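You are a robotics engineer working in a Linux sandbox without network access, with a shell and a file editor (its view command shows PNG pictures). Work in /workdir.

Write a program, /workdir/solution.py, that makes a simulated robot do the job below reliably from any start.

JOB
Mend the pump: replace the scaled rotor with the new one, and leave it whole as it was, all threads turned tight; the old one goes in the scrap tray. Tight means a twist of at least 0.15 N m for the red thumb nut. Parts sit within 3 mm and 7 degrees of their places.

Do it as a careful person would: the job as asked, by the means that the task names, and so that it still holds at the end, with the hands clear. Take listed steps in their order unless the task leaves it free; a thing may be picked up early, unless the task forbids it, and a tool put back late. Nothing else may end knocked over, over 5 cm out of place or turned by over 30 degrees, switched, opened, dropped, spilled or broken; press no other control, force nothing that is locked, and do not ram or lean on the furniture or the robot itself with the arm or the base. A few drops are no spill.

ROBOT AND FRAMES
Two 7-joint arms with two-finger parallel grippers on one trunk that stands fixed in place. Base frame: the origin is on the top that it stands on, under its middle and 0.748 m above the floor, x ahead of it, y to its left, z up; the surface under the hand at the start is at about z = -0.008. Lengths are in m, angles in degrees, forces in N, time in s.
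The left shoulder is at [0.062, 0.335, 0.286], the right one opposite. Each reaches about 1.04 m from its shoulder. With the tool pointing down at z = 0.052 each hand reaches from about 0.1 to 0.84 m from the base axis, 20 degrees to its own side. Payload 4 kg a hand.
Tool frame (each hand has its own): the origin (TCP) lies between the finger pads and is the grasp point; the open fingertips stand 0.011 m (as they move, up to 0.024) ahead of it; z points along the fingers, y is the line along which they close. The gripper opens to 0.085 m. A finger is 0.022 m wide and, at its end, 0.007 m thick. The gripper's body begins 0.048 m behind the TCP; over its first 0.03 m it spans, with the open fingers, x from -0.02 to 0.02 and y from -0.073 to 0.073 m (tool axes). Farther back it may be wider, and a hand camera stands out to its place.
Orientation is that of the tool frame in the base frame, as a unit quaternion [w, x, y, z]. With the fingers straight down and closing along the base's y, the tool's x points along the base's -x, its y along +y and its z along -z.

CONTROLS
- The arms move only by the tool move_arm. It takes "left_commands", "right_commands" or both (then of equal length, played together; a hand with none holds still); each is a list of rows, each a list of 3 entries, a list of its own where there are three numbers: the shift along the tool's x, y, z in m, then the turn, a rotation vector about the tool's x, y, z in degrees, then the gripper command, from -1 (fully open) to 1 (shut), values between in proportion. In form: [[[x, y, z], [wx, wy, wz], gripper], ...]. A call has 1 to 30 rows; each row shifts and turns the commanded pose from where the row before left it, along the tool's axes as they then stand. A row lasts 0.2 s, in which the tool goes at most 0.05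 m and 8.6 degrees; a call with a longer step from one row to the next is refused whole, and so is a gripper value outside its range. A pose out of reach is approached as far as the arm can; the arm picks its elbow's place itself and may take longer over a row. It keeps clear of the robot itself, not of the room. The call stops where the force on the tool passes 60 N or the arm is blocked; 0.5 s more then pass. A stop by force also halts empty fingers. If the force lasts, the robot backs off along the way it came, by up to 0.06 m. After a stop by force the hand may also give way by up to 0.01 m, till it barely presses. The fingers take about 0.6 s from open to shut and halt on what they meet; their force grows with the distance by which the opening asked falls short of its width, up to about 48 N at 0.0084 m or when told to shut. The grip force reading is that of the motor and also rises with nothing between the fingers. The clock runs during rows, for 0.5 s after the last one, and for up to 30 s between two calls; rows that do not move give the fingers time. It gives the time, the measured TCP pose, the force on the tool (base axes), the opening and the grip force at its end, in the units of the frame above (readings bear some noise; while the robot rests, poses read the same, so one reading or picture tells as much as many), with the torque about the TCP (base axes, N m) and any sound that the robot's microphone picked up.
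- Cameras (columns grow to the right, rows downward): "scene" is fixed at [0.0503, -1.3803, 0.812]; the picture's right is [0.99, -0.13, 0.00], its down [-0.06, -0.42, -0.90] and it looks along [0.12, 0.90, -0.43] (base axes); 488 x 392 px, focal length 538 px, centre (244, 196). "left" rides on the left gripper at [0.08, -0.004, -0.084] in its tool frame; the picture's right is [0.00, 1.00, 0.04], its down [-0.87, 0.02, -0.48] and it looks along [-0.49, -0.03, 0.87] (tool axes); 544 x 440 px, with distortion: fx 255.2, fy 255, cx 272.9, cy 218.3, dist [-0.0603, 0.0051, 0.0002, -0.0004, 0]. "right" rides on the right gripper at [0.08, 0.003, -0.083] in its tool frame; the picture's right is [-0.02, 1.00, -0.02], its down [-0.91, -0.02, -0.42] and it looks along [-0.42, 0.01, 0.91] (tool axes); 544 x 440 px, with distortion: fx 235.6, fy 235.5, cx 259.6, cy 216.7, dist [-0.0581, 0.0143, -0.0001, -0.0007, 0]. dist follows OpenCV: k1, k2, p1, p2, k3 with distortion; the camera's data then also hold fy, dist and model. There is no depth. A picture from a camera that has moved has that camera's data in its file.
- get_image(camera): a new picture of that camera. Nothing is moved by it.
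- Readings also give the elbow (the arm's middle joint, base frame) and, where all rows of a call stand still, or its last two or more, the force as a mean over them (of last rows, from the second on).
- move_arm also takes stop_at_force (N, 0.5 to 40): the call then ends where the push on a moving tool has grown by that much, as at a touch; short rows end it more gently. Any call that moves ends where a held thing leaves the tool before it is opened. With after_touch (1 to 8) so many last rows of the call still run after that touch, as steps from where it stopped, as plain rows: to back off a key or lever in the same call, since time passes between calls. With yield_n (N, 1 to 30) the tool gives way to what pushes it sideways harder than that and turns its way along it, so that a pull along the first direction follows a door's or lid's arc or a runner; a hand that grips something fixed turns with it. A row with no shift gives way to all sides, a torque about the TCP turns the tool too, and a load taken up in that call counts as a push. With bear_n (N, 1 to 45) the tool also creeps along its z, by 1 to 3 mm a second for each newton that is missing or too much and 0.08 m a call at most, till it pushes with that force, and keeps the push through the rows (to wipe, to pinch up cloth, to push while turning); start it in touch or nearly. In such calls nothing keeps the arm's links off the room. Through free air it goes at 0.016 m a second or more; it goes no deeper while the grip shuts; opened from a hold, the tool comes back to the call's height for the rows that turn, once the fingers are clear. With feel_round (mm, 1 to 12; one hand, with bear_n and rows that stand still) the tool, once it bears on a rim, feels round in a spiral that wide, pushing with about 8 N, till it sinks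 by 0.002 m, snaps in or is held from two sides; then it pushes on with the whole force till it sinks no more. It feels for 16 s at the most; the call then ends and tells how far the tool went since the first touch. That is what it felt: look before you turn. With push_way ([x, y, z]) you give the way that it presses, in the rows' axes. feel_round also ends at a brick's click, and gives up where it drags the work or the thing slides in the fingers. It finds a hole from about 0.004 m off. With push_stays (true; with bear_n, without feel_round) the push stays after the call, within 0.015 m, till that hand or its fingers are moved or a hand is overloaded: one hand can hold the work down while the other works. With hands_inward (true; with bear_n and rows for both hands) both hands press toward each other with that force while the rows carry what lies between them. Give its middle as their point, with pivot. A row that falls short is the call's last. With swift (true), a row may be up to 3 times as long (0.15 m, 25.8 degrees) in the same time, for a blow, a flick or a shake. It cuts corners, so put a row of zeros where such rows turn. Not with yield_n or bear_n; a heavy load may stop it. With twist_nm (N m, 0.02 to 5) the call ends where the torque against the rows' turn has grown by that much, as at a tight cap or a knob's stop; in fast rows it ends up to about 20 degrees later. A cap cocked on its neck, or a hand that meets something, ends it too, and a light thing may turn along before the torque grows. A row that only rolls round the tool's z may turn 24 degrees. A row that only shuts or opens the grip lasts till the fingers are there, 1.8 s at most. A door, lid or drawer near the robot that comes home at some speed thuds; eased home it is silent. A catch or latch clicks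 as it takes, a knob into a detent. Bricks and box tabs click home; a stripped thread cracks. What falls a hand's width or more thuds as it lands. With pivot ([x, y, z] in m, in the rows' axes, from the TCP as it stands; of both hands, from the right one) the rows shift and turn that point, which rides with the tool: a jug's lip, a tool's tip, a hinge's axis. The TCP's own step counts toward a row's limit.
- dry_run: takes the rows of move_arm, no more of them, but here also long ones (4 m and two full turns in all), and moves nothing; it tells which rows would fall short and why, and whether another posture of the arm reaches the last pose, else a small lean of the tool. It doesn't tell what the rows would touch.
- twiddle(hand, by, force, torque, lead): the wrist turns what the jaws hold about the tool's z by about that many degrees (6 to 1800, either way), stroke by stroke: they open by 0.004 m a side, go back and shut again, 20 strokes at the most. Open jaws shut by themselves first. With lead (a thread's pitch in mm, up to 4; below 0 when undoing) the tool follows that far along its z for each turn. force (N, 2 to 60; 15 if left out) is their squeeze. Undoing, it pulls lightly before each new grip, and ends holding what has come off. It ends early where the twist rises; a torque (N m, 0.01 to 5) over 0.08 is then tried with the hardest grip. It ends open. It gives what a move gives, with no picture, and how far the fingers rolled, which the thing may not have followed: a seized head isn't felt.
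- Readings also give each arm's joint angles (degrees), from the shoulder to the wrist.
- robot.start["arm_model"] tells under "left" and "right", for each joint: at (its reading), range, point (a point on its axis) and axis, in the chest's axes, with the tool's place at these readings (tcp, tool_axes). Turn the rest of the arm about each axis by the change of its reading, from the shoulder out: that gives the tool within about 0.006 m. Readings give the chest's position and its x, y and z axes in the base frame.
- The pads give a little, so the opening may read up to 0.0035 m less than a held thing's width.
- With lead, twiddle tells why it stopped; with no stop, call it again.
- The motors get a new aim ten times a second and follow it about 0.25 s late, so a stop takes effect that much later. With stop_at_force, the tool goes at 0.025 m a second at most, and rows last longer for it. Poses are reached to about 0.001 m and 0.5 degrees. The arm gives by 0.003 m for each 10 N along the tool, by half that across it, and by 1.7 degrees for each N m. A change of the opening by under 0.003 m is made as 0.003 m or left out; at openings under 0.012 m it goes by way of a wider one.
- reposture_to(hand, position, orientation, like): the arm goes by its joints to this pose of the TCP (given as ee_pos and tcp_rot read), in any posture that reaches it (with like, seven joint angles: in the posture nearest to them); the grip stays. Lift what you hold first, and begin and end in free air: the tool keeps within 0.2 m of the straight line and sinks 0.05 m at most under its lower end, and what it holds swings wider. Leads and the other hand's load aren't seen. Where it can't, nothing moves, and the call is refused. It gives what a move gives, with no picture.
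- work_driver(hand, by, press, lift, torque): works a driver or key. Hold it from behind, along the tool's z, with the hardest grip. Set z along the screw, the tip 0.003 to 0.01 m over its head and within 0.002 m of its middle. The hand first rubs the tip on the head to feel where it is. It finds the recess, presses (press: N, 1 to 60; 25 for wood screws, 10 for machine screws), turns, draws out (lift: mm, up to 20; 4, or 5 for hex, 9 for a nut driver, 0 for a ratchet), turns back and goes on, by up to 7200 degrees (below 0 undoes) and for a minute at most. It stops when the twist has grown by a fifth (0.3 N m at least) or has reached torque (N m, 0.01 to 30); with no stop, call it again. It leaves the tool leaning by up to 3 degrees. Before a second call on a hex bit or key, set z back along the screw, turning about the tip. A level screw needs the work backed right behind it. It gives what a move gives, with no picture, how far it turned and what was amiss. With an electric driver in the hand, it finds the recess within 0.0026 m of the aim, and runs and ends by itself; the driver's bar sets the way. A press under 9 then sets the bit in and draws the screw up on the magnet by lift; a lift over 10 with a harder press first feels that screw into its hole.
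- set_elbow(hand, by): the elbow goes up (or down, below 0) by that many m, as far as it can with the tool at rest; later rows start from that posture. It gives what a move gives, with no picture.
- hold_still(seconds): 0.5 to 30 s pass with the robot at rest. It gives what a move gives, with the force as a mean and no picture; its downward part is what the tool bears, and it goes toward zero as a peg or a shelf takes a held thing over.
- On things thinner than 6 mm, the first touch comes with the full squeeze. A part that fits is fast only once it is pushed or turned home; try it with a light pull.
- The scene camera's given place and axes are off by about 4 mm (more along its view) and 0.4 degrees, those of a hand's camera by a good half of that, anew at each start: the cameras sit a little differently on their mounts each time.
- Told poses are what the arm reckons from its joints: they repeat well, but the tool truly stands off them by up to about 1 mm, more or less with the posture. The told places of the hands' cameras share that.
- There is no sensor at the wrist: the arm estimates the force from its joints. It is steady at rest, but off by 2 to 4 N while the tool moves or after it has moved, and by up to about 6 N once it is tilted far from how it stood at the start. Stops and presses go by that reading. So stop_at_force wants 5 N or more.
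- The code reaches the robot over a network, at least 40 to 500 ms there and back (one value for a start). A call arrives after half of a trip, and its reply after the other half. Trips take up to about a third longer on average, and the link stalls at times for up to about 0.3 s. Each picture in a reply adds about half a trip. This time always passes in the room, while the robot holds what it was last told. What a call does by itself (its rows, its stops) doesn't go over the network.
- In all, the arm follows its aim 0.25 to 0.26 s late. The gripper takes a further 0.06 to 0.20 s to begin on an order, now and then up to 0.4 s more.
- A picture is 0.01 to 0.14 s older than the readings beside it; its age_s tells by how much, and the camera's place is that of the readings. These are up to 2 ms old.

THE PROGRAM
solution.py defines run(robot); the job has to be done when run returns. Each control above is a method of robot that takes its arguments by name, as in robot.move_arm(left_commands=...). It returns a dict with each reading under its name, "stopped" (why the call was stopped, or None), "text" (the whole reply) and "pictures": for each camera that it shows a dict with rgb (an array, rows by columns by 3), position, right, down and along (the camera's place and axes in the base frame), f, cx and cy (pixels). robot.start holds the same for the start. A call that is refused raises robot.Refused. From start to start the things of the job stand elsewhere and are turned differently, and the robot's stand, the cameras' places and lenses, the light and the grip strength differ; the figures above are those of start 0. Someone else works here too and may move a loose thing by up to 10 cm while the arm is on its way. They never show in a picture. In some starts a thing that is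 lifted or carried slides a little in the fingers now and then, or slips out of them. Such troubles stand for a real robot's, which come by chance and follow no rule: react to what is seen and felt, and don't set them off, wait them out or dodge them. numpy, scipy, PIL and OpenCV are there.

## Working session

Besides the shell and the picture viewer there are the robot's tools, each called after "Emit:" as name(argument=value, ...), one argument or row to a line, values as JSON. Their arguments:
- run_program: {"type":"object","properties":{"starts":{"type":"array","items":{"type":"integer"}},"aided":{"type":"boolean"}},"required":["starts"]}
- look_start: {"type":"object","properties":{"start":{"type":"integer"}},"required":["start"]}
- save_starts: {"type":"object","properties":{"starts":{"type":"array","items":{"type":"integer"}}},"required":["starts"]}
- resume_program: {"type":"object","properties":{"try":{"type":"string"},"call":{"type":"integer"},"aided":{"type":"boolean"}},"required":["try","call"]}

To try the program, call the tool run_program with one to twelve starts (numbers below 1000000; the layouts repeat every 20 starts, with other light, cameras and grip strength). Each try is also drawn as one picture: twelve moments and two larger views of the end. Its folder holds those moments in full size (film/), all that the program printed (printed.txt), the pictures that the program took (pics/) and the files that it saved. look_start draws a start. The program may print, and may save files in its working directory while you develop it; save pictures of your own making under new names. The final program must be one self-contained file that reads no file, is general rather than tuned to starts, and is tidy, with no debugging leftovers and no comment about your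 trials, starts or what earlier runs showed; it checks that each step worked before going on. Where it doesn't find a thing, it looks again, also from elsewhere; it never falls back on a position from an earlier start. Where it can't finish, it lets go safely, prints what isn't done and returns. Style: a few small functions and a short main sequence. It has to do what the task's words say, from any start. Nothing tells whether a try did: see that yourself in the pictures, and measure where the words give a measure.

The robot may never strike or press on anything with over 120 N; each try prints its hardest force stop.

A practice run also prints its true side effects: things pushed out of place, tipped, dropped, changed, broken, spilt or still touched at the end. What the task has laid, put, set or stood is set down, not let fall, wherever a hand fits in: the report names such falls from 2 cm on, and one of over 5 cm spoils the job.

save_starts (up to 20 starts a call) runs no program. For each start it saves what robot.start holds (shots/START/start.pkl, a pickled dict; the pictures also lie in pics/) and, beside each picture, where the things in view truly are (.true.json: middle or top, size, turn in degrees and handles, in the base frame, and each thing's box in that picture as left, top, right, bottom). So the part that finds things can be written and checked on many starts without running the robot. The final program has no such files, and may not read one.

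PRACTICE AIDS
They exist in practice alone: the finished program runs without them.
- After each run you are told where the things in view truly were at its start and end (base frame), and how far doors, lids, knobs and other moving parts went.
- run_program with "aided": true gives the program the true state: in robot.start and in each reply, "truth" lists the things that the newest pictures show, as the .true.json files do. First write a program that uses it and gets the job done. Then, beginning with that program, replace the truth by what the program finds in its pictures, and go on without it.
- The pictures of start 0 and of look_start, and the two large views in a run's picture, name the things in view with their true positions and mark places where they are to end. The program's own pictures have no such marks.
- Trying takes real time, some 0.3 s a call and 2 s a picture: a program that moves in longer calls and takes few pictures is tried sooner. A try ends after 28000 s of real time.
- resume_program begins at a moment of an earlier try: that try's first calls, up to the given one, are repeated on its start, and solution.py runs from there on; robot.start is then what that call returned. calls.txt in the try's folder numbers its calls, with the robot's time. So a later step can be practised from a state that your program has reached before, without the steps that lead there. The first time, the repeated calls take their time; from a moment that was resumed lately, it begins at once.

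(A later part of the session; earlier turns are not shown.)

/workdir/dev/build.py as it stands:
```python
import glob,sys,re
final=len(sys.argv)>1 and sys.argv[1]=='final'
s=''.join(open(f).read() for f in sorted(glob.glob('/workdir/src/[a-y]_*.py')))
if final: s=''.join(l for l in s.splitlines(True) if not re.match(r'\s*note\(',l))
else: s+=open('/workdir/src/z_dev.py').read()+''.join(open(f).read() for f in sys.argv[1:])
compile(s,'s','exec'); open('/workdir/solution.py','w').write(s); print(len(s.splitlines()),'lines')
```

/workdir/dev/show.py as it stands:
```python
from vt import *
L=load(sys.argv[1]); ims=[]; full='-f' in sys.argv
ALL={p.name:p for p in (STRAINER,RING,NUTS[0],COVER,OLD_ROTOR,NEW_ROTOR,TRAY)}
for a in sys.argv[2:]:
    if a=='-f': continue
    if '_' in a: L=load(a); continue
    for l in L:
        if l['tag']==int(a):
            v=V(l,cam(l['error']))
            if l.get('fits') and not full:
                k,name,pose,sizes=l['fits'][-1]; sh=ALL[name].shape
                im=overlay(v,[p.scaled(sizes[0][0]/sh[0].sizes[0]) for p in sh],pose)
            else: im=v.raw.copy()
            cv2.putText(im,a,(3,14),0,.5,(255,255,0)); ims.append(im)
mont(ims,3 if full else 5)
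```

Emit:
run_program(
  starts=[54,34,62,2,60,61,63,65,66,77,82,84],
  aided=true,
)

```text
start 54: the program ran to its end; ended at 1526 s after 817 calls; force stops 0; side effects: none; picture: runs/027_start54/film.png
truly, at the start (base frame, m): new rotor middle [0.345, 0.064, 0.02], turned -96.0 degrees; pump strainer middle [0.235, 0.106, 0.062], turned -97.0 degrees; scrap tray top [0.27, -0.208, -0.001], turned -108.0 degrees; rotor stand middle [0.289, 0.309, 0.006], turned 121.0 degrees; scrap tray middle [0.27, -0.208, 0.007], turned -108.0 degrees; pump leaflet middle [0.596, 0.042, 0.121], turned -85.0 degrees; black stand middle [0.359, -0.378, 0.006], turned 177.0 degrees
truly, at the end (base frame, m): new rotor middle [0.235, 0.106, 0.036], turned -37.0 degrees; pump strainer middle [0.235, 0.106, 0.062], turned -97.0 degrees; scaled rotor middle [0.271, -0.208, 0.023], turned -138.0 degrees; scrap tray top [0.27, -0.208, -0.001], turned -108.0 degrees
Thumb nut tight at 0.43 N m.
Thumb nut tight at 0.29 N m.

start 34: the program ran to its end; ended at 1223 s after 795 calls; force stops 0; side effects: none; picture: runs/027_start34/film.png
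truly, at the start (base frame, m): new rotor middle [0.345, 0.064, 0.02], turned -96.0 degrees; pump strainer middle [0.235, 0.106, 0.062], turned -97.0 degrees; scrap tray top [0.27, -0.208, -0.001], turned -108.0 degrees; rotor stand middle [0.289, 0.309, 0.006], turned 121.0 degrees; pump leaflet middle [0.596, 0.042, 0.121], turned -85.0 degrees; scrap tray middle [0.27, -0.208, 0.007], turned -108.0 degrees; black stand middle [0.359, -0.378, 0.006], turned 177.0 degrees
truly, at the end (base frame, m): new rotor middle [0.235, 0.105, 0.036], turned -36.0 degrees; pump strainer middle [0.235, 0.106, 0.062], turned -97.0 degrees; scaled rotor middle [0.271, -0.208, 0.023], turned -138.0 degrees; scrap tray top [0.27, -0.208, -0.001], turned -108.0 degrees
Thumb nut tight at 0.29 N m.
Thumb nut tight at 0.26 N m.

start 62: the program ran to its end; ended at 1425 s after 886 calls; force stops 0; side effects: none; picture: runs/027_start62/film.png
truly, at the start (base frame, m): new rotor middle [0.277, 0.37, 0.019], turned 5.0 degrees; pump strainer middle [0.329, 0.065, 0.063], turned -93.0 degrees; scrap tray top [0.326, -0.281, -0.002], turned -96.0 degrees; pump leaflet middle [0.571, -0.055, 0.119], turned -104.0 degrees; rotor stand middle [0.286, 0.289, 0.005], turned -160.0 degrees; scrap tray middle [0.326, -0.281, 0.006], turned -96.0 degrees; black stand middle [0.481, -0.412, 0.005], turned -152.0 degrees
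truly, at the end (base frame, m): new rotor middle [0.329, 0.065, 0.036], turned 88.0 degrees; pump strainer middle [0.329, 0.065, 0.063], turned -93.0 degrees; scaled rotor middle [0.326, -0.283, 0.023], turned -141.0 degrees; scrap tray top [0.326, -0.281, -0.002], turned -96.0 degrees
Thumb nut tight at 0.46 N m.
Thumb nut tight at 0.43 N m.
Trying again, as the filter ring did not come along.
Trying again, as the filter ring did not come along.
Trying again, as the filter ring did not come along.

start 2: the program ran to its end; ended at 1487 s after 846 calls; force stops 0; side effects: none; picture: runs/027_start2/film.png
truly, at the start (base frame, m): new rotor middle [0.277, 0.37, 0.019], turned 5.0 degrees; pump strainer middle [0.329, 0.065, 0.063], turned -93.0 degrees; scrap tray top [0.326, -0.281, -0.002], turned -96.0 degrees; pump leaflet middle [0.571, -0.055, 0.119], turned -104.0 degrees; scrap tray middle [0.326, -0.281, 0.006], turned -96.0 degrees; rotor stand middle [0.286, 0.289, 0.005], turned -160.0 degrees; black stand middle [0.481, -0.412, 0.005], turned -152.0 degrees
truly, at the end (base frame, m): new rotor middle [0.328, 0.065, 0.036], turned 88.0 degrees; pump strainer middle [0.329, 0.065, 0.063], turned -93.0 degrees; scaled rotor middle [0.327, -0.28, 0.023], turned -141.0 degrees; scrap tray top [0.326, -0.281, -0.002], turned -96.0 degrees
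Thumb nut tight at 0.40 N m.
Thumb nut tight at 0.26 N m.

start 60: the program ran to its end; ended at 1358 s after 808 calls; force stops 0; side effects: none; picture: runs/027_start60/film.png
truly, at the start (base frame, m): new rotor middle [0.306, 0.306, 0.018], turned -29.0 degrees; pump strainer middle [0.224, 0.139, 0.064], turned -93.0 degrees; scrap tray top [0.301, -0.157, -0.004], turned -106.0 degrees; scrap tray middle [0.301, -0.157, 0.004], turned -106.0 degrees; pump leaflet middle [0.56, 0.195, 0.117], turned -73.0 degrees; rotor stand middle [0.233, 0.368, 0.003], turned -37.0 degrees
truly, at the end (base frame, m): new rotor middle [0.223, 0.139, 0.035], turned 27.0 degrees; pump strainer middle [0.224, 0.139, 0.064], turned -93.0 degrees; scaled rotor middle [0.299, -0.155, 0.022], turned -136.0 degrees; scrap tray top [0.301, -0.157, -0.004], turned -106.0 degrees
Thumb nut tight at 0.42 N m.
Thumb nut tight at 0.41 N m.

start 61: the program ran to its end; ended at 1593 s after 897 calls; force stops 0; side effects: none; picture: runs/027_start61/film.png
truly, at the start (base frame, m): new rotor middle [0.418, -0.077, 0.021], turned -25.0 degrees; pump cover middle [0.5, 0.039, 0.064], turned 5.0 degrees; pump strainer middle [0.5, 0.039, 0.065], turned 5.0 degrees; scrap tray top [0.756, -0.063, 0.0], turned 43.0 degrees; pump leaflet middle [0.539, 0.401, 0.126], turned -8.0 degrees; rotor stand middle [0.265, 0.002, 0.007], turned -141.0 degrees; scrap tray middle [0.756, -0.063, 0.008], turned 43.0 degrees
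truly, at the end (base frame, m): new rotor middle [0.5, 0.039, 0.038], turned 66.0 degrees; pump cover middle [0.5, 0.039, 0.064], turned 5.0 degrees; pump strainer middle [0.5, 0.039, 0.065], turned 5.0 degrees; scaled rotor middle [0.758, -0.062, 0.025], turned -32.0 degrees; scrap tray top [0.756, -0.063, 0.0], turned 43.0 degrees
Trying again, as the new rotor is not where it was.
Thumb nut tight at 0.54 N m.
Thumb nut tight at 0.39 N m.
Trying again, as the strainer is not where it was.

start 63: the program ran to its end; ended at 1350 s after 806 calls; force stops 0; side effects: none; picture: runs/027_start63/film.png
truly, at the start (base frame, m): new rotor middle [0.243, 0.091, 0.019], turned -77.0 degrees; pump strainer middle [0.552, -0.001, 0.064], turned 7.0 degrees; scrap tray top [0.711, -0.015, -0.003], turned 24.0 degrees; rotor stand middle [0.347, -0.082, 0.004], turned -39.0 degrees; pump leaflet middle [0.625, 0.261, 0.13], turned 17.0 degrees; scrap tray middle [0.711, -0.015, 0.005], turned 24.0 degrees
truly, at the end (base frame, m): new rotor middle [0.552, -0.001, 0.036], turned -54.0 degrees; pump cover middle [0.552, 0.0, 0.063], turned 7.0 degrees; pump strainer middle [0.552, -0.001, 0.064], turned 7.0 degrees; scaled rotor middle [0.715, -0.015, 0.023], turned -23.0 degrees; scrap tray top [0.711, -0.015, -0.003], turned 24.0 degrees
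Trying again, as the strainer slipped out of the fingers.
Thumb nut tight at 0.33 N m.
Thumb nut tight at 0.42 N m.

start 65: the program ran to its end; ended at 1482 s after 798 calls; force stops 0; side effects: none; picture: runs/027_start65/film.png
truly, at the start (base frame, m): new rotor middle [0.174, 0.18, 0.026], turned 92.0 degrees; pump strainer middle [0.25, 0.065, 0.074], turned -90.0 degrees; scrap tray top [0.118, -0.16, 0.002], turned -97.0 degrees; pump leaflet middle [0.483, -0.007, 0.14], turned -87.0 degrees
truly, at the end (base frame, m): pump strainer middle [0.25, 0.065, 0.074], turned -90.0 degrees; scaled rotor middle [0.127, -0.163, 0.03], turned -128.0 degrees; scrap tray top [0.118, -0.16, 0.002], turned -97.0 degrees
Thumb nut tight at 0.55 N m.
Thumb nut tight at 0.27 N m.
Trying again, as the filter ring is not where it was.

start 66: the program ran to its end; ended at 1228 s after 760 calls; force stops 0; side effects: none; picture: runs/027_start66/film.png
truly, at the start (base frame, m): new rotor middle [0.186, 0.145, 0.018], turned -2.0 degrees; pump strainer middle [0.268, 0.146, 0.062], turned -92.0 degrees; scrap tray top [0.192, -0.119, -0.003], turned -86.0 degrees; pump leaflet middle [0.498, 0.196, 0.121], turned -80.0 degrees; rotor stand middle [0.256, 0.371, 0.003], turned 160.0 degrees; scrap tray middle [0.192, -0.119, 0.005], turned -86.0 degrees; black stand middle [0.411, -0.275, 0.003], turned 118.0 degrees
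truly, at the end (base frame, m): pump strainer middle [0.268, 0.146, 0.062], turned -92.0 degrees; scaled rotor middle [0.19, -0.118, 0.022], turned -101.0 degrees; scrap tray top [0.192, -0.119, -0.003], turned -86.0 degrees
Thumb nut tight at 0.37 N m.
Thumb nut tight at 0.26 N m.

start 77: the program ran to its end; ended at 1373 s after 806 calls; force stops 0; side effects: none; picture: runs/027_start77/film.png
truly, at the start (base frame, m): new rotor middle [0.672, 0.063, 0.024], turned -120.0 degrees; pump cover middle [0.499, 0.043, 0.066], turned 7.0 degrees; filter ring middle [0.499, 0.043, 0.069], turned 7.0 degrees; pump strainer middle [0.499, 0.043, 0.067], turned 7.0 degrees; scrap tray top [0.8, -0.057, 0.003], turned 6.0 degrees; pump leaflet middle [0.545, 0.288, 0.127], turned 24.0 degrees; rotor stand middle [0.339, 0.026, 0.009], turned -128.0 degrees; black stand middle [0.833, 0.312, 0.009], turned -71.0 degrees
truly, at the end (base frame, m): new rotor middle [0.499, 0.043, 0.04], turned -113.0 degrees; pump cover middle [0.499, 0.043, 0.065], turned 7.0 degrees; filter ring middle [0.499, 0.044, 0.069], turned 4.0 degrees; pump strainer middle [0.499, 0.043, 0.067], turned 7.0 degrees; scaled rotor middle [0.795, -0.057, 0.027], turned 81.0 degrees; scrap tray top [0.8, -0.057, 0.003], turned 6.0 degrees
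Thumb nut tight at 0.27 N m.
Thumb nut tight at 0.40 N m.

start 82: the program ran to its end; ended at 1362 s after 826 calls; force stops 0; side effects: none; picture: runs/027_start82/film.png
truly, at the start (base frame, m): new rotor middle [0.277, 0.37, 0.019], turned 5.0 degrees; pump strainer middle [0.329, 0.065, 0.063], turned -93.0 degrees; scrap tray top [0.326, -0.281, -0.002], turned -96.0 degrees; rotor stand middle [0.286, 0.289, 0.005], turned -160.0 degrees; pump leaflet middle [0.571, -0.055, 0.119], turned -104.0 degrees; scrap tray middle [0.326, -0.281, 0.006], turned -96.0 degrees
truly, at the end (base frame, m): new rotor middle [0.329, 0.065, 0.036], turned 86.0 degrees; pump strainer middle [0.329, 0.065, 0.063], turned -93.0 degrees; scaled rotor middle [0.327, -0.279, 0.023], turned -141.0 degrees; scrap tray top [0.326, -0.281, -0.002], turned -96.0 degrees
Thumb nut tight at 0.53 N m.
Thumb nut tight at 0.37 N m.

start 84: the program ran to its end; ended at 1146 s after 716 calls; force stops 0; side effects: none; picture: runs/027_start84/film.png
truly, at the start (base frame, m): new rotor middle [0.149, 0.258, 0.018], turned 117.0 degrees; pump strainer middle [0.305, 0.108, 0.06], turned -86.0 degrees; scrap tray top [0.294, -0.214, -0.002], turned -129.0 degrees; scrap tray middle [0.294, -0.214, 0.006], turned -129.0 degrees; pump leaflet middle [0.634, -0.027, 0.12], turned -70.0 degrees; rotor stand middle [0.197, 0.311, 0.004], turned -139.0 degrees
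truly, at the end (base frame, m): pump strainer middle [0.305, 0.108, 0.06], turned -86.0 degrees; scaled rotor middle [0.294, -0.216, 0.022], turned -130.0 degrees; scrap tray top [0.294, -0.214, -0.002], turned -129.0 degrees
Thumb nut tight at 0.34 N m.
Thumb nut tight at 0.34 N m.
Trying again, as the filter ring is not in the fingers as it was.
```

```bash
cd /workdir; cp -r src dev/src_027; n=$(grep -n 'TROUBLE' runs/027_start62/out.txt | head -1 | cut -d: -f1); sed -n "$((n-16)),$((n+62))p" runs/027_start62/out.txt | sed 's/ q \[[^]]*\]//; s/  */ /g' | cut -c1-170
```

```text
 .779 1270.8 6 [0.3302 0.0995 0.1319] lag [-0.2 0.1 -0. ] f [2.4 0.6 0.1] tz -0.23 gap 0.0276
#780 sees thumb nut 0.73 [-0. -0.1 -0.1] ERR [-0.1 -1.1 -0.7] yaw -4 tilt 0
 .781 1272.6 5 [0.3281 0.0639 0.1292] lag [-0.2 0.1 -0.4] f [0.2 2.1 1.5] tz 0.06 gap 0.0276
#782 sees cover 0.48 [-0.3 -0.3 0. ] ERR [-0.8 -1.6 -0.8] yaw 0 tilt 0
#782 plan filter ring [(0.2, 0, 41, 0)] 
 .783 1275.4 10 [ 0.2533 -0.0421 0.1244] lag [ 0.6 -0.5 0. ] f [0.4 0.9 0.8] tz 0.03 gap 0.0597
 .784 1276.8 4 [ 0.252 -0.0414 0.0967] lag [ 0.1 -0.3 -0.4] f [ 0.6 -0.5 1. ] tz 0.03 gap 0.0597
#785 sees filter ring 0.78 [-0.1 -0.3 0. ] ERR [-0.6 -0.8 -0.1] yaw -7 tilt 0
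 .786 1278.6 5 [ 0.2526 -0.0422 0.0502] lag [ 0.2 -0.8 -0.3] f [1.8 1.5 0.3] tz 0.17 gap 0.0597
#787 sees filter ring 0.76 [0.2 0.3 0. ] ERR [-0.4 -0.5 -0.1] yaw -7 tilt 0
 .788 1281.5 11 stop_at_force=8 [ 0.2532 -0.041 0.0226] lag [ 0.6 -0.3 0.2] f [ 0. -0.9 1. ] tz 0.23 gap 0.0597
 .789 1282.5 1 [ 0.2532 -0.041 0.0226] lag [ 0.6 -0.3 0.2] f [-0.3 -0.6 1.2] tz 0.23 gap 0.0387
#790 hold filter ring 0.56 [ 0. -0.3 -0. ] 0.0 ERR [-0.5 -1.2 -0.1] yaw -7 tilt 0
 .791 1284.2 5 [ 0.2528 -0.0408 0.0342] lag [ 0.2 -0.1 -0.2] f [ 0.1 0. -0.4] tz -0.13 gap 0.0387
#792 hold filter ring 0.54 [ 0.4 0.4 11.3] 0.3 ERR [-0.4 -1.1 0.3] yaw -7 tilt 0
 .793 1285.6 1 [ 0.2528 -0.0409 0.034 ] lag [ 0.2 -0.2 -0.4] f [ 0.2 0.2 -0.1] tz -0.13 gap 0.0597
#793 TROUBLE the filter ring did not come along 
 .794 1287.8 8 [ 0.2525 -0.0414 0.1451] lag [ 0.4 -0.1 0.6] f [ 0.7 -0.9 -0.4] tz -0.12 gap 0.0597
 .795 1288.8 1 [ 0.2525 -0.0414 0.145 ] lag [ 0.4 -0.1 0.5] f [ 0.6 -0.9 0. ] tz -0.12 gap 0.0852
 .796 1290.6 6 [ 0.2528 -0.0412 0.1632] lag [ 0.6 0.2 -0.4] f [-1.1 1.1 1.6] tz 0.04 gap 0.0852
#797 sees filter ring 0.78 [-0.4 0.1 0. ] ERR [-0.7 -1.4 -0.1] yaw -7 tilt 0
 .798 1292.8 7 [0.3275 0.0635 0.1301] lag [0.1 0.1 0.2] f [-0.2 0.8 0.2] tz 0.12 gap 0.0852
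#799 sees cover 0.5 [0.2 0.2 0. ] ERR [-0.5 -1.4 -0.8] yaw 0 tilt 0
#799 plan filter ring [(0.2, 0, 41, 0)] 
 .800 1294.9 6 [ 0.2521 -0.0418 0.1237] lag [ 0. -0.3 -0.1] f [ 0.2 -0.4 -0.2] tz 0.08 gap 0.0591
 .801 1296.2 4 [ 0.2525 -0.0413 0.097 ] lag [ 0.2 -0.2 -0.2] f [-0.3 -0.3 0.5] tz 0.21 gap 0.0591
#802 sees filter ring 0.77 [ 0. -0. 0.] ERR [-0.7 -1.4 -0.1] yaw -7 tilt 0
 .803 1298.0 5 [ 0.2525 -0.0423 0.05 ] lag [ 0.4 -1. -0.3] f [0.3 0.5 1.5] tz 0.1 gap 0.0591
#804 sees filter ring 0.8 [-0. -0.1 0. ] ERR [-0.8 -1.6 -0.1] yaw -7 tilt 0
 .805 1300.7 10 stop_at_force=8 [ 0.2524 -0.0411 0.0224] lag [ 0.5 -0.4 0. ] f [ 1.4 -0.3 1.4] tz 0.22 gap 0.0591
 .806 1301.9 1 [ 0.2523 -0.041 0.0223] lag [ 0.4 -0.3 -0.1] f [ 0.5 -0.1 0.1] tz 0.14 gap 0.0384
#807 hold filter ring 0.67 [-0.1 -0.1 0. ] 0.0 ERR [-0.8 -1.6 -0.1] yaw -7 tilt 0
 .808 1303.7 5 [ 0.2522 -0.041 0.0347] lag [ 0.4 -0.2 0.3] f [ 0.6 -0.6 0.5] tz -0.07 gap 0.0384
#809 hold filter ring 0.61 [ 0.5 0.1 12. ] 0.3 ERR [ 0.3 -1.2 0.3] yaw -7 tilt 0
 .810 1305.0 1 [ 0.2521 -0.0411 0.0345] lag [ 0.3 -0.3 0.1] f [ 0.4 -0.6 0.3] tz -0.07 gap 0.0591
#810 TROUBLE the filter ring did not come along 
 .811 1307.2 8 [ 0.2521 -0.0417 0.1446] lag [ 0.6 -0.5 0.6] f [ 0.4 -1. 0. ] tz -0.08 gap 0.0591
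 .812 1308.2 1 [ 0.2521 -0.0417 0.1445] lag [ 0.6 -0.5 0.5] f [ 0.3 -1. 0. ] tz -0.09 gap 0.0852
 .813 1309.8 5 [ 0.2521 -0.0416 0.1633] lag [ 0.5 -0.5 -0.3] f [-0.1 0.6 1.2] tz -0.03 gap 0.0852
#814 sees filter ring 0.79 [-0. 0.1 0. ] ERR [ 0.2 -1.5 -0.1] yaw -6 tilt 0
 .815 1312.0 7 [0.3283 0.0645 0.1296] lag [ 0.1 0.7 -0. ] f [-1.3 -1.9 0.2] tz 0.01 gap 0.0852
#816 sees cover 0.5 [-0.1 -0. 0. ] ERR [-0.7 -1.4 -0.8] yaw 0 tilt 0
#816 plan filter ring [(0.6, 0, 41, 0)] 
 .817 1316.1 16 [ 0.2523 -0.0414 0.1237] lag [0.6 0.5 0.2] f [-0.1 -1.2 0.1] tz -0.12 gap 0.0591
 .818 1317.5 4 [ 0.252 -0.0424 0.0973] lag [ 0.5 -0.5 0.4] f [ 1.1 -0.5 0.2] tz 0.17 gap 0.0591
#819 sees filter ring 0.77 [0.2 0.1 0. ] ERR [ 0.4 -1.4 -0.1] yaw -6 tilt 0
 .820 1319.2 5 [ 0.2521 -0.0415 0.0497] lag [ 0.2 -0.6 -0. ] f [-0.3 -0.7 0. ] tz 0.16 gap 0.0591
#821 sees filter ring 0.72 [0.1 0.3 0. ] ERR [ 0.5 -1.1 -0.1] yaw -6 tilt 0
 .822 1321.7 9 stop_at_force=8 [ 0.2526 -0.0409 0.022 ] lag [ 0.3 -0.4 -0.1] f [-0.5 -0.5 -0.8] tz 0.16 gap 0.0591
 .823 1322.9 1 [ 0.2526 -0.0408 0.022 ] lag [ 0.3 -0.3 -0.1] f [-1. -0.7 -1. ] tz 0.14 gap 0.0384
#824 hold filter ring 0.48 [-0.8 -0.4 0. ] 0.0 ERR [-1.2 -0.5 -0.1] yaw -7 tilt 0
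 .825 1324.7 5 [ 0.2529 -0.041 0.0343] lag [ 0.6 -0.5 0.2] f [ 0.1 0.8 -0.2] tz -0.13 gap 0.0384
#826 hold filter ring 0.49 [ 0.3 0.1 11.7] 0.1 ERR [ 0.4 -0.8 0.5] yaw -7 tilt 0
 .827 1326.0 1 [ 0.2528 -0.0411 0.0342] lag [ 0.5 -0.6 0.1] f [ 0.2 0.9 -0.2] tz -0.14 gap 0.0591
#827 TROUBLE the filter ring did not come along 
 .828 1328.2 8 [ 0.2524 -0.0409 0.1443] lag [ 0.3 -0.4 0.3] f [ 0.2 -1.1 -1.1] tz -0.14 gap 0.0591
 .829 1329.4 1 [ 0.2524 -0.0409 0.1442] lag [ 0.3 -0.4 0.2] f [ 0.2 -1.4 -1.2] tz -0.13 gap 0.0852
 .830 1332.4 12 [ 0.2525 -0.0409 0.164 ] lag [ 0.4 -0.3 0.1] f [0.1 0. 0. ] tz 0.01 gap 0.0852
#831 sees filter ring 0.8 [-0.4 -0.3 0. ] ERR [ 0.1 -1.4 -0.1] yaw -7 tilt 0
 .832 1334.6 7 [0.3283 0.0635 0.1296] lag [-0.2 0. 0. ] f [ 0.8 -1.4 0.8] tz 0.05 gap 0.0852
#833 sees cover 0.5 [0.1 0. 0. ] ERR [-0.6 -1.4 -0.8] yaw 1 tilt 0
#833 plan filter ring [(1.4, 0, 41, 0)] 
 .834 1340.3 24 [ 0.2529 -0.0413 0.1244] lag [0.7 0.1 0.2] f [2.6 0.2 1.1] tz 0.02 gap 0.0591
 .835 1341.7 4 [ 0.2518 -0.042 0.097 ] lag [ 0.4 -0.5 0.1] f [ 0.5 -0.9 0.5] tz 0.17 gap 0.0591
#836 sees filter ring 0.74 [0.1 0.3 0. ] ERR [ 0.2 -1.1 -0.1] yaw -7 tilt 0
 .837 1343.4 5 [ 0.2522 -0.0407 0.0501] lag [ 0.4 -0.2 0.1] f [ 0.2 -0.6 1.1] tz 0.09 gap 0.0591
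#838 sees filter ring 0.75 [0.1 0.1 0. ] ERR [ 0.3 -1. -0.1] yaw -7 tilt 0
 .839 1346.4 11 stop_at_force=8 [ 0.2523 -0.0408 0.0219] lag [ 0.3 -0.1 -0.1] f [ 0.7 -1.4 0.1] tz 0.19 gap 0.0591
 .840 1347.5 1 [ 0.2525 -0.0407 0.0221] lag [ 0.5 -0. 0.1] f [ 0.4 -1.6 1.2] tz 0.12 gap 0.0387
#841 hold filter ring 0.43 [-0.6 -0.3 0. ] 0.0 ERR [-0.6 -0.3 -0.1] yaw -7 tilt 0
 .842 1349.3 5 [ 0.2523 -0.0415 0.0341] lag [ 0.3 -0.9 0.1] f [ 2.3 0.2 -0.5] tz -0.21 gap 0.0387
#843 hold filter ring 0.47 [-0.3 0. 0.7] 0.1 ERR [-0.8 0.1 -0.7] yaw -7 tilt 0
 .844 1351.5 7 [ 0.2526 -0.0406 0.1233] lag [ 0.5 -0. 0.5] f [ 0.8 1. -0.4] tz -0.09 gap 0.0387
 .845 1353.9 9 [0.329 0.063 0.1229] lag [ 0.3 -0. 0.5] f [-0.9 -1. 0.6] tz -0.02 gap 0.0384
 .846 1355.1 3 [0.3286 0.0629 0.1189] lag [-0.1 -0.3 -0.1] f [-0.1 -0.8 1.9] tz 0.16 gap 0.0387
#847 hold filter ring 0.46 [-0.2 -0.1 0.2] 0.2 ERR [-1.1 -0.5 -1.1] yaw -7 tilt 0
 .848 1356.9 5 stop_at_force=6 [0.3293 0.0628 0.108 ] lag [ 0.1 -0.4 0.2] f [ 0.1 0.2 -0.5] tz 0.15 gap 0.0387
 .849 1358.9 11 stop_at_force=6 [0.3287 0.0628 0.0932] lag [0. 0. 0.] f [ 0.7 -0.6 1.8] tz 0.15 gap 0.0384 !! stopped in row 7 (right hand): the force on the tool changed
#849 put filter ring True [-0.4 -0.1 7.7] 
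```

```bash
cd /workdir && n=$(grep -n 'TROUBLE' runs/027_start84/out.txt | head -1 | cut -d: -f1); sed -n "$((n-16)),$((n+50))p" runs/027_start84/out.txt | sed 's/ q \[[^]]*\]//; s/  */ /g' | cut -c1-170
```

```text
#629 plan filter ring [(0.1, 0, 39, 0)] 
 .630 1007.3 6 [ 0.2603 -0.0122 0.125 ] lag [-0.2 -0.2 0.2] f [-0.4 -1.3 1.2] tz -0.05 gap 0.0568
 .631 1008.7 4 [ 0.2606 -0.0125 0.0972] lag [-0.2 -0.3 -0.5] f [-1.5 -0.5 -0.5] tz -0.07 gap 0.0568
#632 sees filter ring 0.79 [-0. 0.2 0. ] ERR [ 0.7 -0.1 0.4] yaw 1 tilt 0
 .633 1010.6 5 [ 0.2607 -0.0119 0.0513] lag [-0.3 -0.1 -0.1] f [-1.4 -0.4 1.9] tz -0.15 gap 0.0568
#634 sees filter ring 0.79 [-0.1 -0.2 0. ] ERR [ 0.5 -0.3 0.4] yaw 1 tilt 0
 .635 1013.6 11 stop_at_force=8 [ 0.261 -0.0122 0.023 ] lag [ 0.1 -0.1 0. ] f [-0.2 -1.7 -0.1] tz -0.1 gap 0.0568
 .636 1014.8 1 [ 0.2611 -0.0121 0.0233] lag [0.2 0. 0.3] f [-0.2 -1.6 0.7] tz -0.09 gap 0.0365
#637 hold filter ring 0.4 [0.1 0.5 0. ] 0.0 ERR [0. 0.8 0.4] yaw -0 tilt 0
 .638 1016.6 5 [ 0.2614 -0.0119 0.0351] lag [0.4 0.2 0.1] f [-0.1 -0.8 -0.3] tz -0.04 gap 0.0365
#639 hold filter ring 0.49 [-0.6 0.2 1.4] 0.0 ERR [ 0.4 -0.7 -0.1] yaw -0 tilt 0
 .640 1018.8 7 [ 0.2609 -0.0121 0.1248] lag [-0.2 -0.3 0.1] f [-1.2 -1.1 0.2] tz -0.1 gap 0.0365
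 .641 1020.3 6 [0.3064 0.1092 0.1242] lag [0. 0. 0.] f [ 0.3 -1.7 2.7] tz -0.09 gap 0.036 !! stopped in row 5 (right hand): the held thing left the tool; the commanded po
 .642 1021.5 3 [0.3064 0.1093 0.1251] lag [0. 0.3 0.3] f [-0.2 -1.8 1.8] tz -0.11 gap 0.036
 .643 1022.7 3 [0.3063 0.1085 0.1175] lag [-0.1 -0.2 -0.1] f [-1.1 -0.2 0.5] tz -0.04 gap 0.036
#644 hold filter ring 0.04 [-0.2 -0.1 9. ] 0.5 ERR [79.3 41.6 84.2] yaw -6 tilt 180
#644 TROUBLE the filter ring is not in the fingers as it was 
 .645 1024.4 4 [0.3059 0.1084 0.1453] lag [-0.5 -0.4 0.2] f [-0.6 0.6 0.7] tz -0.13 gap 0.036
#646 hold filter ring -0.03 [ 0.2 0.1 -19.7] 0.4 ERR [ 78.9 41.7 140.8] yaw -6 tilt 180
 .647 1025.8 1 [0.3059 0.1083 0.145 ] lag [-0.5 -0.5 -0.1] f [-0.7 0.6 0.8] tz -0.13 gap 0.0853
 .648 1027.5 5 [0.3071 0.1087 0.1654] lag [ 0.2 -0. 0.3] f [ 1.1 -2.5 -0.6] tz -0.1 gap 0.0853
#649 sees filter ring 0.02 [-0.7 1. 0. ] ERR [78.6 43.2 60.2] yaw -6 tilt 180
 .650 1032.4 20 [0.3061 0.1077 0.2448] lag [-0.1 0. 0.1] f [ 0.1 -0.4 -0.1] tz -0.11 gap 0.0853
 .652 1036.2 15 [0.3059 0.1078 0.2452] lag [-0.2 0.1 0.3] f [-0.2 -0.2 2.1] tz -0.08 gap 0.0853
 .654 1039.8 14 [0.3064 0.1072 0.2449] lag [ 0.1 -0.4 0.2] f [1.4 0.7 2.2] tz -0.07 gap 0.0853
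 .656 1043.6 15 [0.3059 0.1081 0.245 ] lag [-0.1 -0. 0.2] f [ 1.3 -0.4 1. ] tz -0.06 gap 0.0853
#657 locate filter ring [(0.78, array([ 0.228, 0.065, -0.006]), 0), (0.77, array([ 0.228, 0.065, -0.006]), 0)] 
 .658 1048.2 8 [0.2275 0.0653 0.1434] lag [-0.1 -0. 0.8] f [-0.1 1. 1.2] tz -0.06 gap 0.0853
 .660 1051.8 14 [0.2273 0.0659 0.142 ] lag [-0.4 0.5 0.1] f [-0.5 -2.4 -0.9] tz -0.03 gap 0.0853
 .662 1055.6 15 [0.2277 0.0651 0.1425] lag [-0.4 0.2 -0.1] f [ 0.4 -1. 1.4] tz -0.09 gap 0.0853
#663 locate filter ring [(0.83, array([ 0.227, 0.066, -0.006]), 0), (0.83, array([ 0.227, 0.066, -0.006]), 0)] 
 .664 1065.0 18 [0.3062 0.1083 0.1281] lag [-0.3 -0.2 0.4] f [-1. -0.7 0.5] tz -0.11 gap 0.0853
#665 sees cover 0.53 [-0.3 0.1 0. ] ERR [0.1 0.3 0.1] yaw 0 tilt 0
#665 plan filter ring [(0.2, 0, 39, 0)] 
 .666 1068.1 11 [0.2279 0.0659 0.1249] lag [0.1 0.2 0.3] f [ 0.3 -0.2 -1.7] tz -0.09 gap 0.0571
 .667 1069.5 4 [0.227 0.0661 0.097 ] lag [-0.2 0.3 0.2] f [-0.2 -0.3 0.7] tz -0.08 gap 0.0571
#668 sees filter ring 0.79 [-0.2 0.1 0. ] ERR [ 0.1 0. -0.4] yaw 7 tilt 180
 .669 1071.3 5 [0.2271 0.0651 0.0502] lag [-0.1 -0.4 0.3] f [-0.1 1. 0.5] tz -0.12 gap 0.0571
#670 sees filter ring 0.77 [-0.1 -0.1 0. ] ERR [-0. -0.1 -0.4] yaw 7 tilt 180
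 .671 1074.1 10 stop_at_force=8 [0.2275 0.0661 0.0221] lag [ 0.3 -0.1 0.3] f [-0.3 0.8 -1.1] tz -0.05 gap 0.0571
 .672 1075.1 1 [0.2273 0.0662 0.0222] lag [0.1 0. 0.4] f [-0.1 1.2 -0.8] tz 0.03 gap 0.0368
#673 hold filter ring 0.37 [-0.1 0.6 0. ] 0.0 ERR [ 0.2 -0.7 -0.4] yaw 6 tilt 180
 .674 1076.8 5 [0.2273 0.0662 0.0341] lag [0.1 0.1 0.3] f [ 0. -0.8 -0.9] tz -0.13 gap 0.0368
#675 hold filter ring 0.39 [-0.4 0. 0.3] 0.1 ERR [-0.1 0. -0.8] yaw 6 tilt 180
 .676 1079.1 7 [0.2275 0.066 0.1236] lag [-0.2 0.2 0.4] f [ 0.3 -1.3 0.2] tz -0.14 gap 0.0368
 .677 1082.7 15 [0.3051 0.1088 0.123 ] lag [0.1 0.4 0.1] f [-1.7 -1.7 -0.7] tz -0.1 gap 0.0368
 .678 1083.9 3 [0.3045 0.1083 0.1169] lag [-0.2 -0. 0.4] f [0.2 0.4 0.2] tz -0.1 gap 0.0368
#679 hold filter ring 0.42 [-0.4 -0.6 0.5] 0.3 ERR [ 0.5 -0.7 -0.5] yaw 7 tilt 180
 .680 1085.8 5 stop_at_force=6 [0.3053 0.1092 0.105 ] lag [ 0. -0.2 0.3] f [-0.5 -2.8 -0.1] tz -0.04 gap 0.0368
 .681 1087.1 10 stop_at_force=6 [0.3052 0.1093 0.0888] lag [0. 0. 0.] f [-1.2 -0.6 0.1] tz -0.07 gap 0.0377 !! stopped in row 5 (right hand): the held thing left the tool
#681 put filter ring True [ 0.1 -0.1 5.2] 
 .682 1097.2 5 bear_n=8 feel_round=3 [0.305 0.1079 0.0787] lag [0. 0. 0.] f [-0.5 0. -1. ] tz -0.12 gap 0.0391 !! the right tool went since the first touch: [-0.0008, -0.
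 .683 1099.1 6 stop_at_force=10 [0.3051 0.108 0.0787] lag [0. 0. 0.] f [-1.2 -1.9 3.2] tz 0.01 gap 0.0389 !! stopped in row 6 (right hand): the force on the tool changed 
#683 FELT filter ring True [-0. -1.4 -4.9] 
#684 hold filter ring 0.6 [ 0.2 0.2 -4.7] 1.2 ERR [ 0.3 0.4 -0. ] yaw 5 tilt 180
 .685 1100.4 1 [0.305 0.108 0.0786] lag [-0.1 0. -0.1] f [-1.2 -2. 2.8] tz 0.01 gap 0.0551
 .686 1102.2 6 [0.3051 0.1081 0.1289] lag [-0. 0.1 0.2] f [-0.8 -0.4 0. ] tz -0.12 gap 0.0551
#687 sees filter ring 0.77 [-0.4 -0. 0. ] ERR [0.1 0.5 0.2] yaw -7 tilt 180
#687 plan strainer [(0.2, 0, 54, 0)] 
 .688 1105.5 12 [ 0.3818 -0.0269 0.1247] lag [-0.3 -0.2 -0.3] f [-0.9 0.3 0.1] tz -0.13 gap 0.0725
 .689 1106.6 3 [ 0.3816 -0.0261 0.1064] lag [-0.6 0.4 -0.2] f [-1. -1.9 1.1] tz -0.06 gap 0.0725
#690 sees strainer 0.68 [-0.2 -0.1 0. ] 
 .691 1108.4 5 [ 0.3824 -0.0274 0.0592] lag [ 0. -0.3 -0.3] f [-0.3 -0.4 1.9] tz -0.01 gap 0.0725
#692 sees strainer 0.65 [0.1 0. 0. ] 
 .693 1111.2 10 stop_at_force=8 [ 0.3817 -0.0261 0.0315] lag [-0.2 0.3 -0.1] f [-0.5 -1.5 -0.7] tz -0.13 gap 0.0725
 .694 1112.4 1 [ 0.3817 -0.0261 0.0318] lag [-0.2 0.3 0.2] f [-1.1 -1.3 1. ] tz -0.12 gap 0.0545
#695 hold strainer 0.62 [-0.2 -0.6 0. ] 0.0 
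```

```bash
cd /workdir && for r in 019 022 023 026 027; do grep -H 'TROUBLE' runs/${r}_*/out.txt | sed 's/runs\///; s/\/out.txt:#[0-9]* TROUBLE//' | grep -i 'slip\|fingers as\|left the\|along' | cut -c1-90 | uniq -c; done; echo; for f in runs/02[67]_*/out.txt; do echo -n "$(echo $f | cut -d/ -f2) "; grep 'hold filter ring' $f | sed 's/.*ring [-0-9.]* \[\([^]]*\)\].*/\1/' | awk '{printf "%s ",$3}'; echo -n " | "; grep 'put filter\|FELT filter' $f | sed 's/#[0-9]* \(...\).*\[\([^]]*\)\].*/\1 \2/' | awk '{printf "%s %s ",$1,$4}'; echo; done
```

```text
      1 019_start0 the load slipped out of the fingers 
      8 019_start1 the load slipped out of the fingers 
     10 019_start2 the load slipped out of the fingers 
      2 019_start3 the load slipped out of the fingers 
      1 019_start4 the load slipped out of the fingers 
      2 019_start8 the load slipped out of the fingers 
      1 022_start16 the thumb nut slipped out of the fingers 
      1 022_start17 stopped in row 1 (right hand): the held thing left the tool; the commanded pos
      1 023_start1 the strainer slipped out of the fingers 
      4 023_start16 the filter ring is not in the fingers as it was 
      1 023_start8 the new rotor slipped out of the fingers 
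      1 023_start8 the strainer slipped out of the fingers 
      1 026_start50 the thumb nut slipped out of the fingers 
      5 026_start54 the thumb nut slipped out of the fingers 
      3 027_start62 the filter ring did not come along 
      1 027_start63 the strainer slipped out of the fingers 
      1 027_start84 the filter ring is not in the fingers as it was 

026_start50 0. 0.4 -0.5 0.1 -0. 0.9 0.6 -1.3  | put 0.1 put -1.6 
026_start52 0. -0.2 0.3 -0.3 0. 0.6 0.1 -6.4  | put -0.2 put -6.5 
026_start53 0. -0.2 -0.3 -0.2 0. 0.3 -0. -6.  | put 0.5 put -5.5 
026_start54 -0. 2.4 0.3 -0.4  | put 0.8 
026_start55 0. 0.2 -0.2 -0. 0. 0.9 0.2 -4.5  | put 0.1 put -1.8 
026_start56 0. 0. 0.1 -0.1 0. 0.4 1.1 -6.1  | put 0.1 put 8. FEL -6.7 
026_start58 0. 0.6 -0.4 0.2 -0. 0.7 0.7 -1.5  | put 0. put -2.1 
026_start59 0. -0.1 0.1 -0.3 -0. 0.5 0.1 -1.3  | put 0.1 put -1.3 
026_start62  | 
026_start64 0. 0.1 -0.1 -0.4 -0. 0.8 -0.2 -1.  | put 0.1 put 1.1 
026_start67 -0. -0. 0.1 -0.1 0. 0.4 0.7 -1.8  | put -0.3 put -2. 
026_start71 -0. -0.3 -0.1 -0.3 -0. -0. 0.1 -5.7  | put 0.7 put -5.9 
027_start2 0. 0. 0. -0.1 0. 0.6 0.6 -7.2  | put -0.2 put -6.7 
027_start34 0. 0.6 -0.7 -0.2 -0. 0.4 0. -5.6  | put 0.3 put -2.7 
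027_start54 -0. 0.6 -0.1 -0.2 0. 1.3 -0.1 -1.3  | put -0.8 put -1.6 
027_start60 0. -0.5 -0.1 0.4 -0. 0.2 0.7 -1.1  | put 0.5 put -1.4 
027_start61 -0. -0.1 0. -0.2 0. -0.1 0.4 -5.6  | put 0.1 put -5.6 
027_start62 0. 0.2 -0.8 -0.1 -0. 11.3 0. 12. 0. 11.7 0. 0.7 0.2 1.8  | put 0.3 put 7.7 FEL 7.6 
027_start63 0. 0.3 -0.1 0.4 -0. 1. 0.1 -2.8  | put -0.2 put -1.7 
027_start65 -0. 0.2 -0.4 -0.1 -0. -0.1 -0.2 -4.3  | put 0.4 put 15.5 FEL -5. 
027_start66 0. -0.1 -0.2 -0.4 0. 0.1 0.6 -2.5  | put 0.4 put -2.1 
027_start77 0. 0.2 0.2 -0.2 -0. 0.4 0.4 -2.2  | put -0.5 put -0.7 
027_start82 0. -0.1 -0. -0.1 0. 0.2 0.5 -4.4  | put 0.2 put -1. 
027_start84 0. -0.3 0.1 0.1 0. 1.4 9. -19.7 0. 0.3 0.5 -4.7  | put -0. put 5.2 FEL -4.9 
```

```bash
cd /workdir && n=$(grep -n '^#849' runs/027_start62/out.txt | head -1 | cut -d: -f1); sed -n "$((n)),$((n+9))p" runs/027_start62/out.txt | sed 's/ q \[[^]]*\]//; s/  */ /g' | cut -c1-300; grep pressed runs/027_*/out.txt | cut -c6-100; for f in runs/02[67]_*/out.txt; do echo -n "$(echo $f | cut -d/ -f2) "; grep 'sees filter ring' $f | tail -1; done; cd dev; python show.py 027_start62 790 792 841 843 847 852 855
```

```text
#849 put filter ring True [-0.4 -0.1 7.7] 
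 .850 1376.1 5 bear_n=8 feel_round=3 [0.3287 0.063 0.0931] lag [0. 0. 0.] f [ 3.1 -2.4 10.7] tz 0.14 gap 0.0387 !! the right tool went since the first touch: [0.0, 0.0001, -0.0001]
 .851 1377.6 9 stop_at_force=10 [0.3282 0.0634 0.0931] lag [0. 0. 0.] f [1.4 0. 1.8] tz 0.09 gap 0.0387 !! stopped in row 5 (right hand): the force on the tool changed by as much as was asked; the commanded pose now lies on the row's line, as far along as the tool got
#851 FELT filter ring True [-0.9 0.5 7.6] 
#852 hold filter ring 0.39 [0. 0. 1.8] 0.5 ERR [-1.6 -0.1 -1.7] yaw 7 tilt 3
 .853 1379.0 1 [0.3259 0.0635 0.0932] lag [-2.3 0.1 0.1] f [ 0.4 -0.5 1.3] tz 0.21 gap 0.0543
 .854 1380.8 6 [0.326 0.0634 0.1427] lag [-2.2 -0. -0.4] f [ 0.1 0.8 -0.7] tz -0.19 gap 0.0543
#855 sees filter ring 0.64 [ 1.6 -0.1 0. ] ERR [-0.1 -1.2 0.5] yaw 1 tilt 0
#855 plan strainer [(0.2, 0, 57, 0)] 
 .856 1384.0 12 [0.2235 0.1398 0.1246] lag [-1.7 0.9 0.1] f [-1.1 -0.9 -1.1] tz -0.02 gap 0.0756
027_start2/out.txt:#839 pressed True 32.6 [ 0.6 -0.4 -0.4] 
027_start34/out.txt:#789 pressed True 27.5 [ 0.1  1.9 -1.1] 
027_start54/out.txt:#811 pressed True 22.5 [ 0.6 -0.2 -0.4] 
027_start60/out.txt:#801 pressed True 31.6 [-0.7 -0.1 -0.3] 
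027_start61/out.txt:#891 pressed True 25.8 [ 0.4  0.6 -0.4] 
027_start62/out.txt:#879 pressed True 33.8 [-0.1  0.1 -0.4] 
027_start63/out.txt:#800 pressed True 31.0 [-0.1  0.3 -0.6] 
027_start65/out.txt:#792 pressed True 28.4 [-0.2 -0.4 -0.4] 
027_start66/out.txt:#754 pressed True 29.8 [ 0.4  0.6 -0.6] 
027_start77/out.txt:#800 pressed True 26.0 [-0.   0.8 -0.4] 
027_start82/out.txt:#820 pressed True 26.7 [ 0.7 -0.5 -0.4] 
027_start84/out.txt:#710 pressed True 19.3 [-0.1 -0.4 -0.7] 
026_start50 #763 sees filter ring 0.76 [-0.3  0.5 -0. ] ERR [0.2 1.  0.5] yaw 2 tilt 0
026_start52 #656 sees filter ring 0.78 [ 0.3 -0.2  0. ] ERR [ 0.1 -0.2  0.1] yaw -7 tilt 0
026_start53 #750 sees filter ring 0.8 [-0.2 -0.1  0. ] ERR [-0.3 -0.2  0.5] yaw -6 tilt 0
026_start54 #62 sees filter ring 0.74 [0.9 0.6 0. ] ERR [-4.4 -1.6 -7.8] yaw 1 tilt 0
026_start55 #729 sees filter ring 0.78 [-0.3  0.2  0. ] ERR [-0.8  0.3 -0.9] yaw 6 tilt 0
026_start56 #636 sees filter ring 0.74 [0.1 0.4 0. ] ERR [-0.8 -0.2  0.3] yaw -7 tilt 0
026_start58 #729 sees filter ring 0.77 [ 0.8 -0.1 -0. ] ERR [0.6 0.1 0.3] yaw 1 tilt 0
026_start59 #697 sees filter ring 0.8 [-0.1  0.4 -0. ] ERR [0.7 0.7 0.2] yaw -1 tilt 0
026_start62 026_start64 #664 sees filter ring 0.76 [0.3 0.1 0. ] ERR [-0.7 -0.1 -0.2] yaw 3 tilt 0
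026_start67 #803 sees filter ring 0.8 [0.2 0.1 0. ] ERR [-0.  -0.  -0.1] yaw 4 tilt 0
026_start71 #749 sees filter ring 0.81 [0.2 0.8 0. ] ERR [-0.2  0.5  0.3] yaw -4 tilt 0
027_start2 #813 sees filter ring 0.77 [-0.1 -0.5  0. ] ERR [0.  0.5 0. ] yaw 7 tilt 0
027_start34 #765 sees filter ring 0.75 [0.  0.7 0. ] ERR [1.1 0.5 0.6] yaw 7 tilt 0
027_start54 #788 sees filter ring 0.79 [-0.1  0.4  0. ] ERR [-0.8  0.4  0.8] yaw 4 tilt 0
027_start60 #777 sees filter ring 0.81 [0.3 0.7 0. ] ERR [ 0.1  0.6 -0.3] yaw 4 tilt 0
027_start61 #842 sees filter ring 0.71 [-0.2 -0.  -0. ] ERR [-0.9 -0.6 -0.7] yaw 7 tilt 0
027_start62 #855 sees filter ring 0.64 [ 1.6 -0.1  0. ] ERR [-0.1 -1.2  0.5] yaw 1 tilt 0
027_start63 #730 sees filter ring 0.76 [0.5 0.1 0. ] ERR [ 0.8 -1.1  0.4] yaw 3 tilt 0
027_start65 #766 sees filter ring 0.73 [0.2 0.3 0. ] ERR [-0.3 -0.2 -0.1] yaw 0 tilt 0
027_start66 #730 sees filter ring 0.81 [ 0.1 -0.1  0. ] ERR [-0.6 -0.2  0.4] yaw -2 tilt 0
027_start77 #774 sees filter ring 0.69 [ 0.4 -0.   0. ] ERR [-0.6 -0.6  0.2] yaw 2 tilt 0
027_start82 #797 sees filter ring 0.78 [0.2 0.2 0. ] ERR [-0.8  0.4  0.4] yaw -3 tilt 0
027_start84 #687 sees filter ring 0.77 [-0.4 -0.   0. ] ERR [0.1 0.5 0.2] yaw -7 tilt 180
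```

View /workdir/pics/a.png

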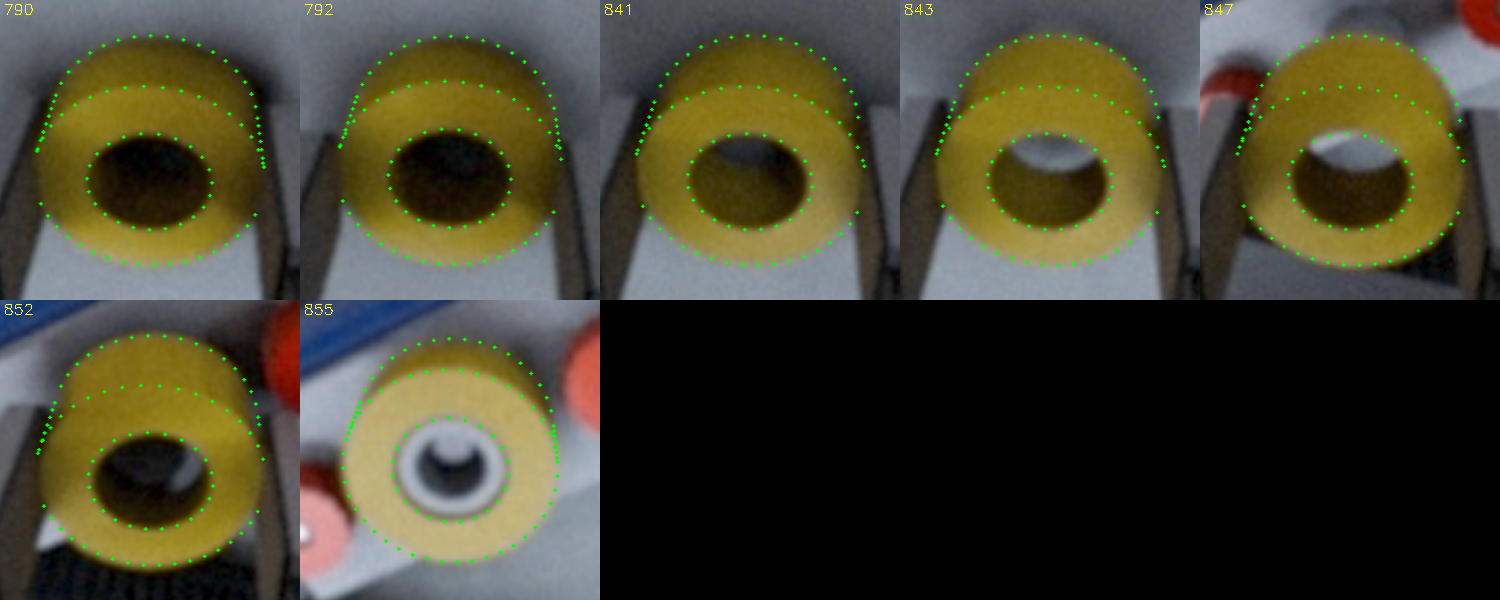

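```bash
cd /workdir && cat > dev/ringloop.py <<'EOF'

def steps(fitter, things):
    strainer, ring, *nuts, cover, old, new, tray = things
    return [("strainer off", fitter.set_aside, strainer)] + [("ring off", fitter.set_aside, ring), ("ring on", fitter.put_on, ring, cover)] * 5
_print = print
def print(*a, **k):
    if 'file' in k or not str(a[0]).startswith('Trying'): _print(*a, **k)
EOF
cat > dev/ringstat.sh <<'EOF'
cd /workdir; grep -H 'TROUBLE' runs/$1_*/out.txt | sed 's/runs\///; s/\/out.txt:#[0-9]* TROUBLE//' | cut -c1-90 | uniq -c
for f in runs/$1_*/out.txt; do echo -n "$(echo $f | cut -d/ -f2) "; grep 'put filter\|FELT filter' $f | sed 's/#[0-9]* \(.\).*\[\([^]]*\)\].*/\1 \2/' | awk '{printf "%s%s ",$1,$4}'; echo; done
EOF
python dev/build.py dev/ringloop.py
```

```text
1343 lines
```

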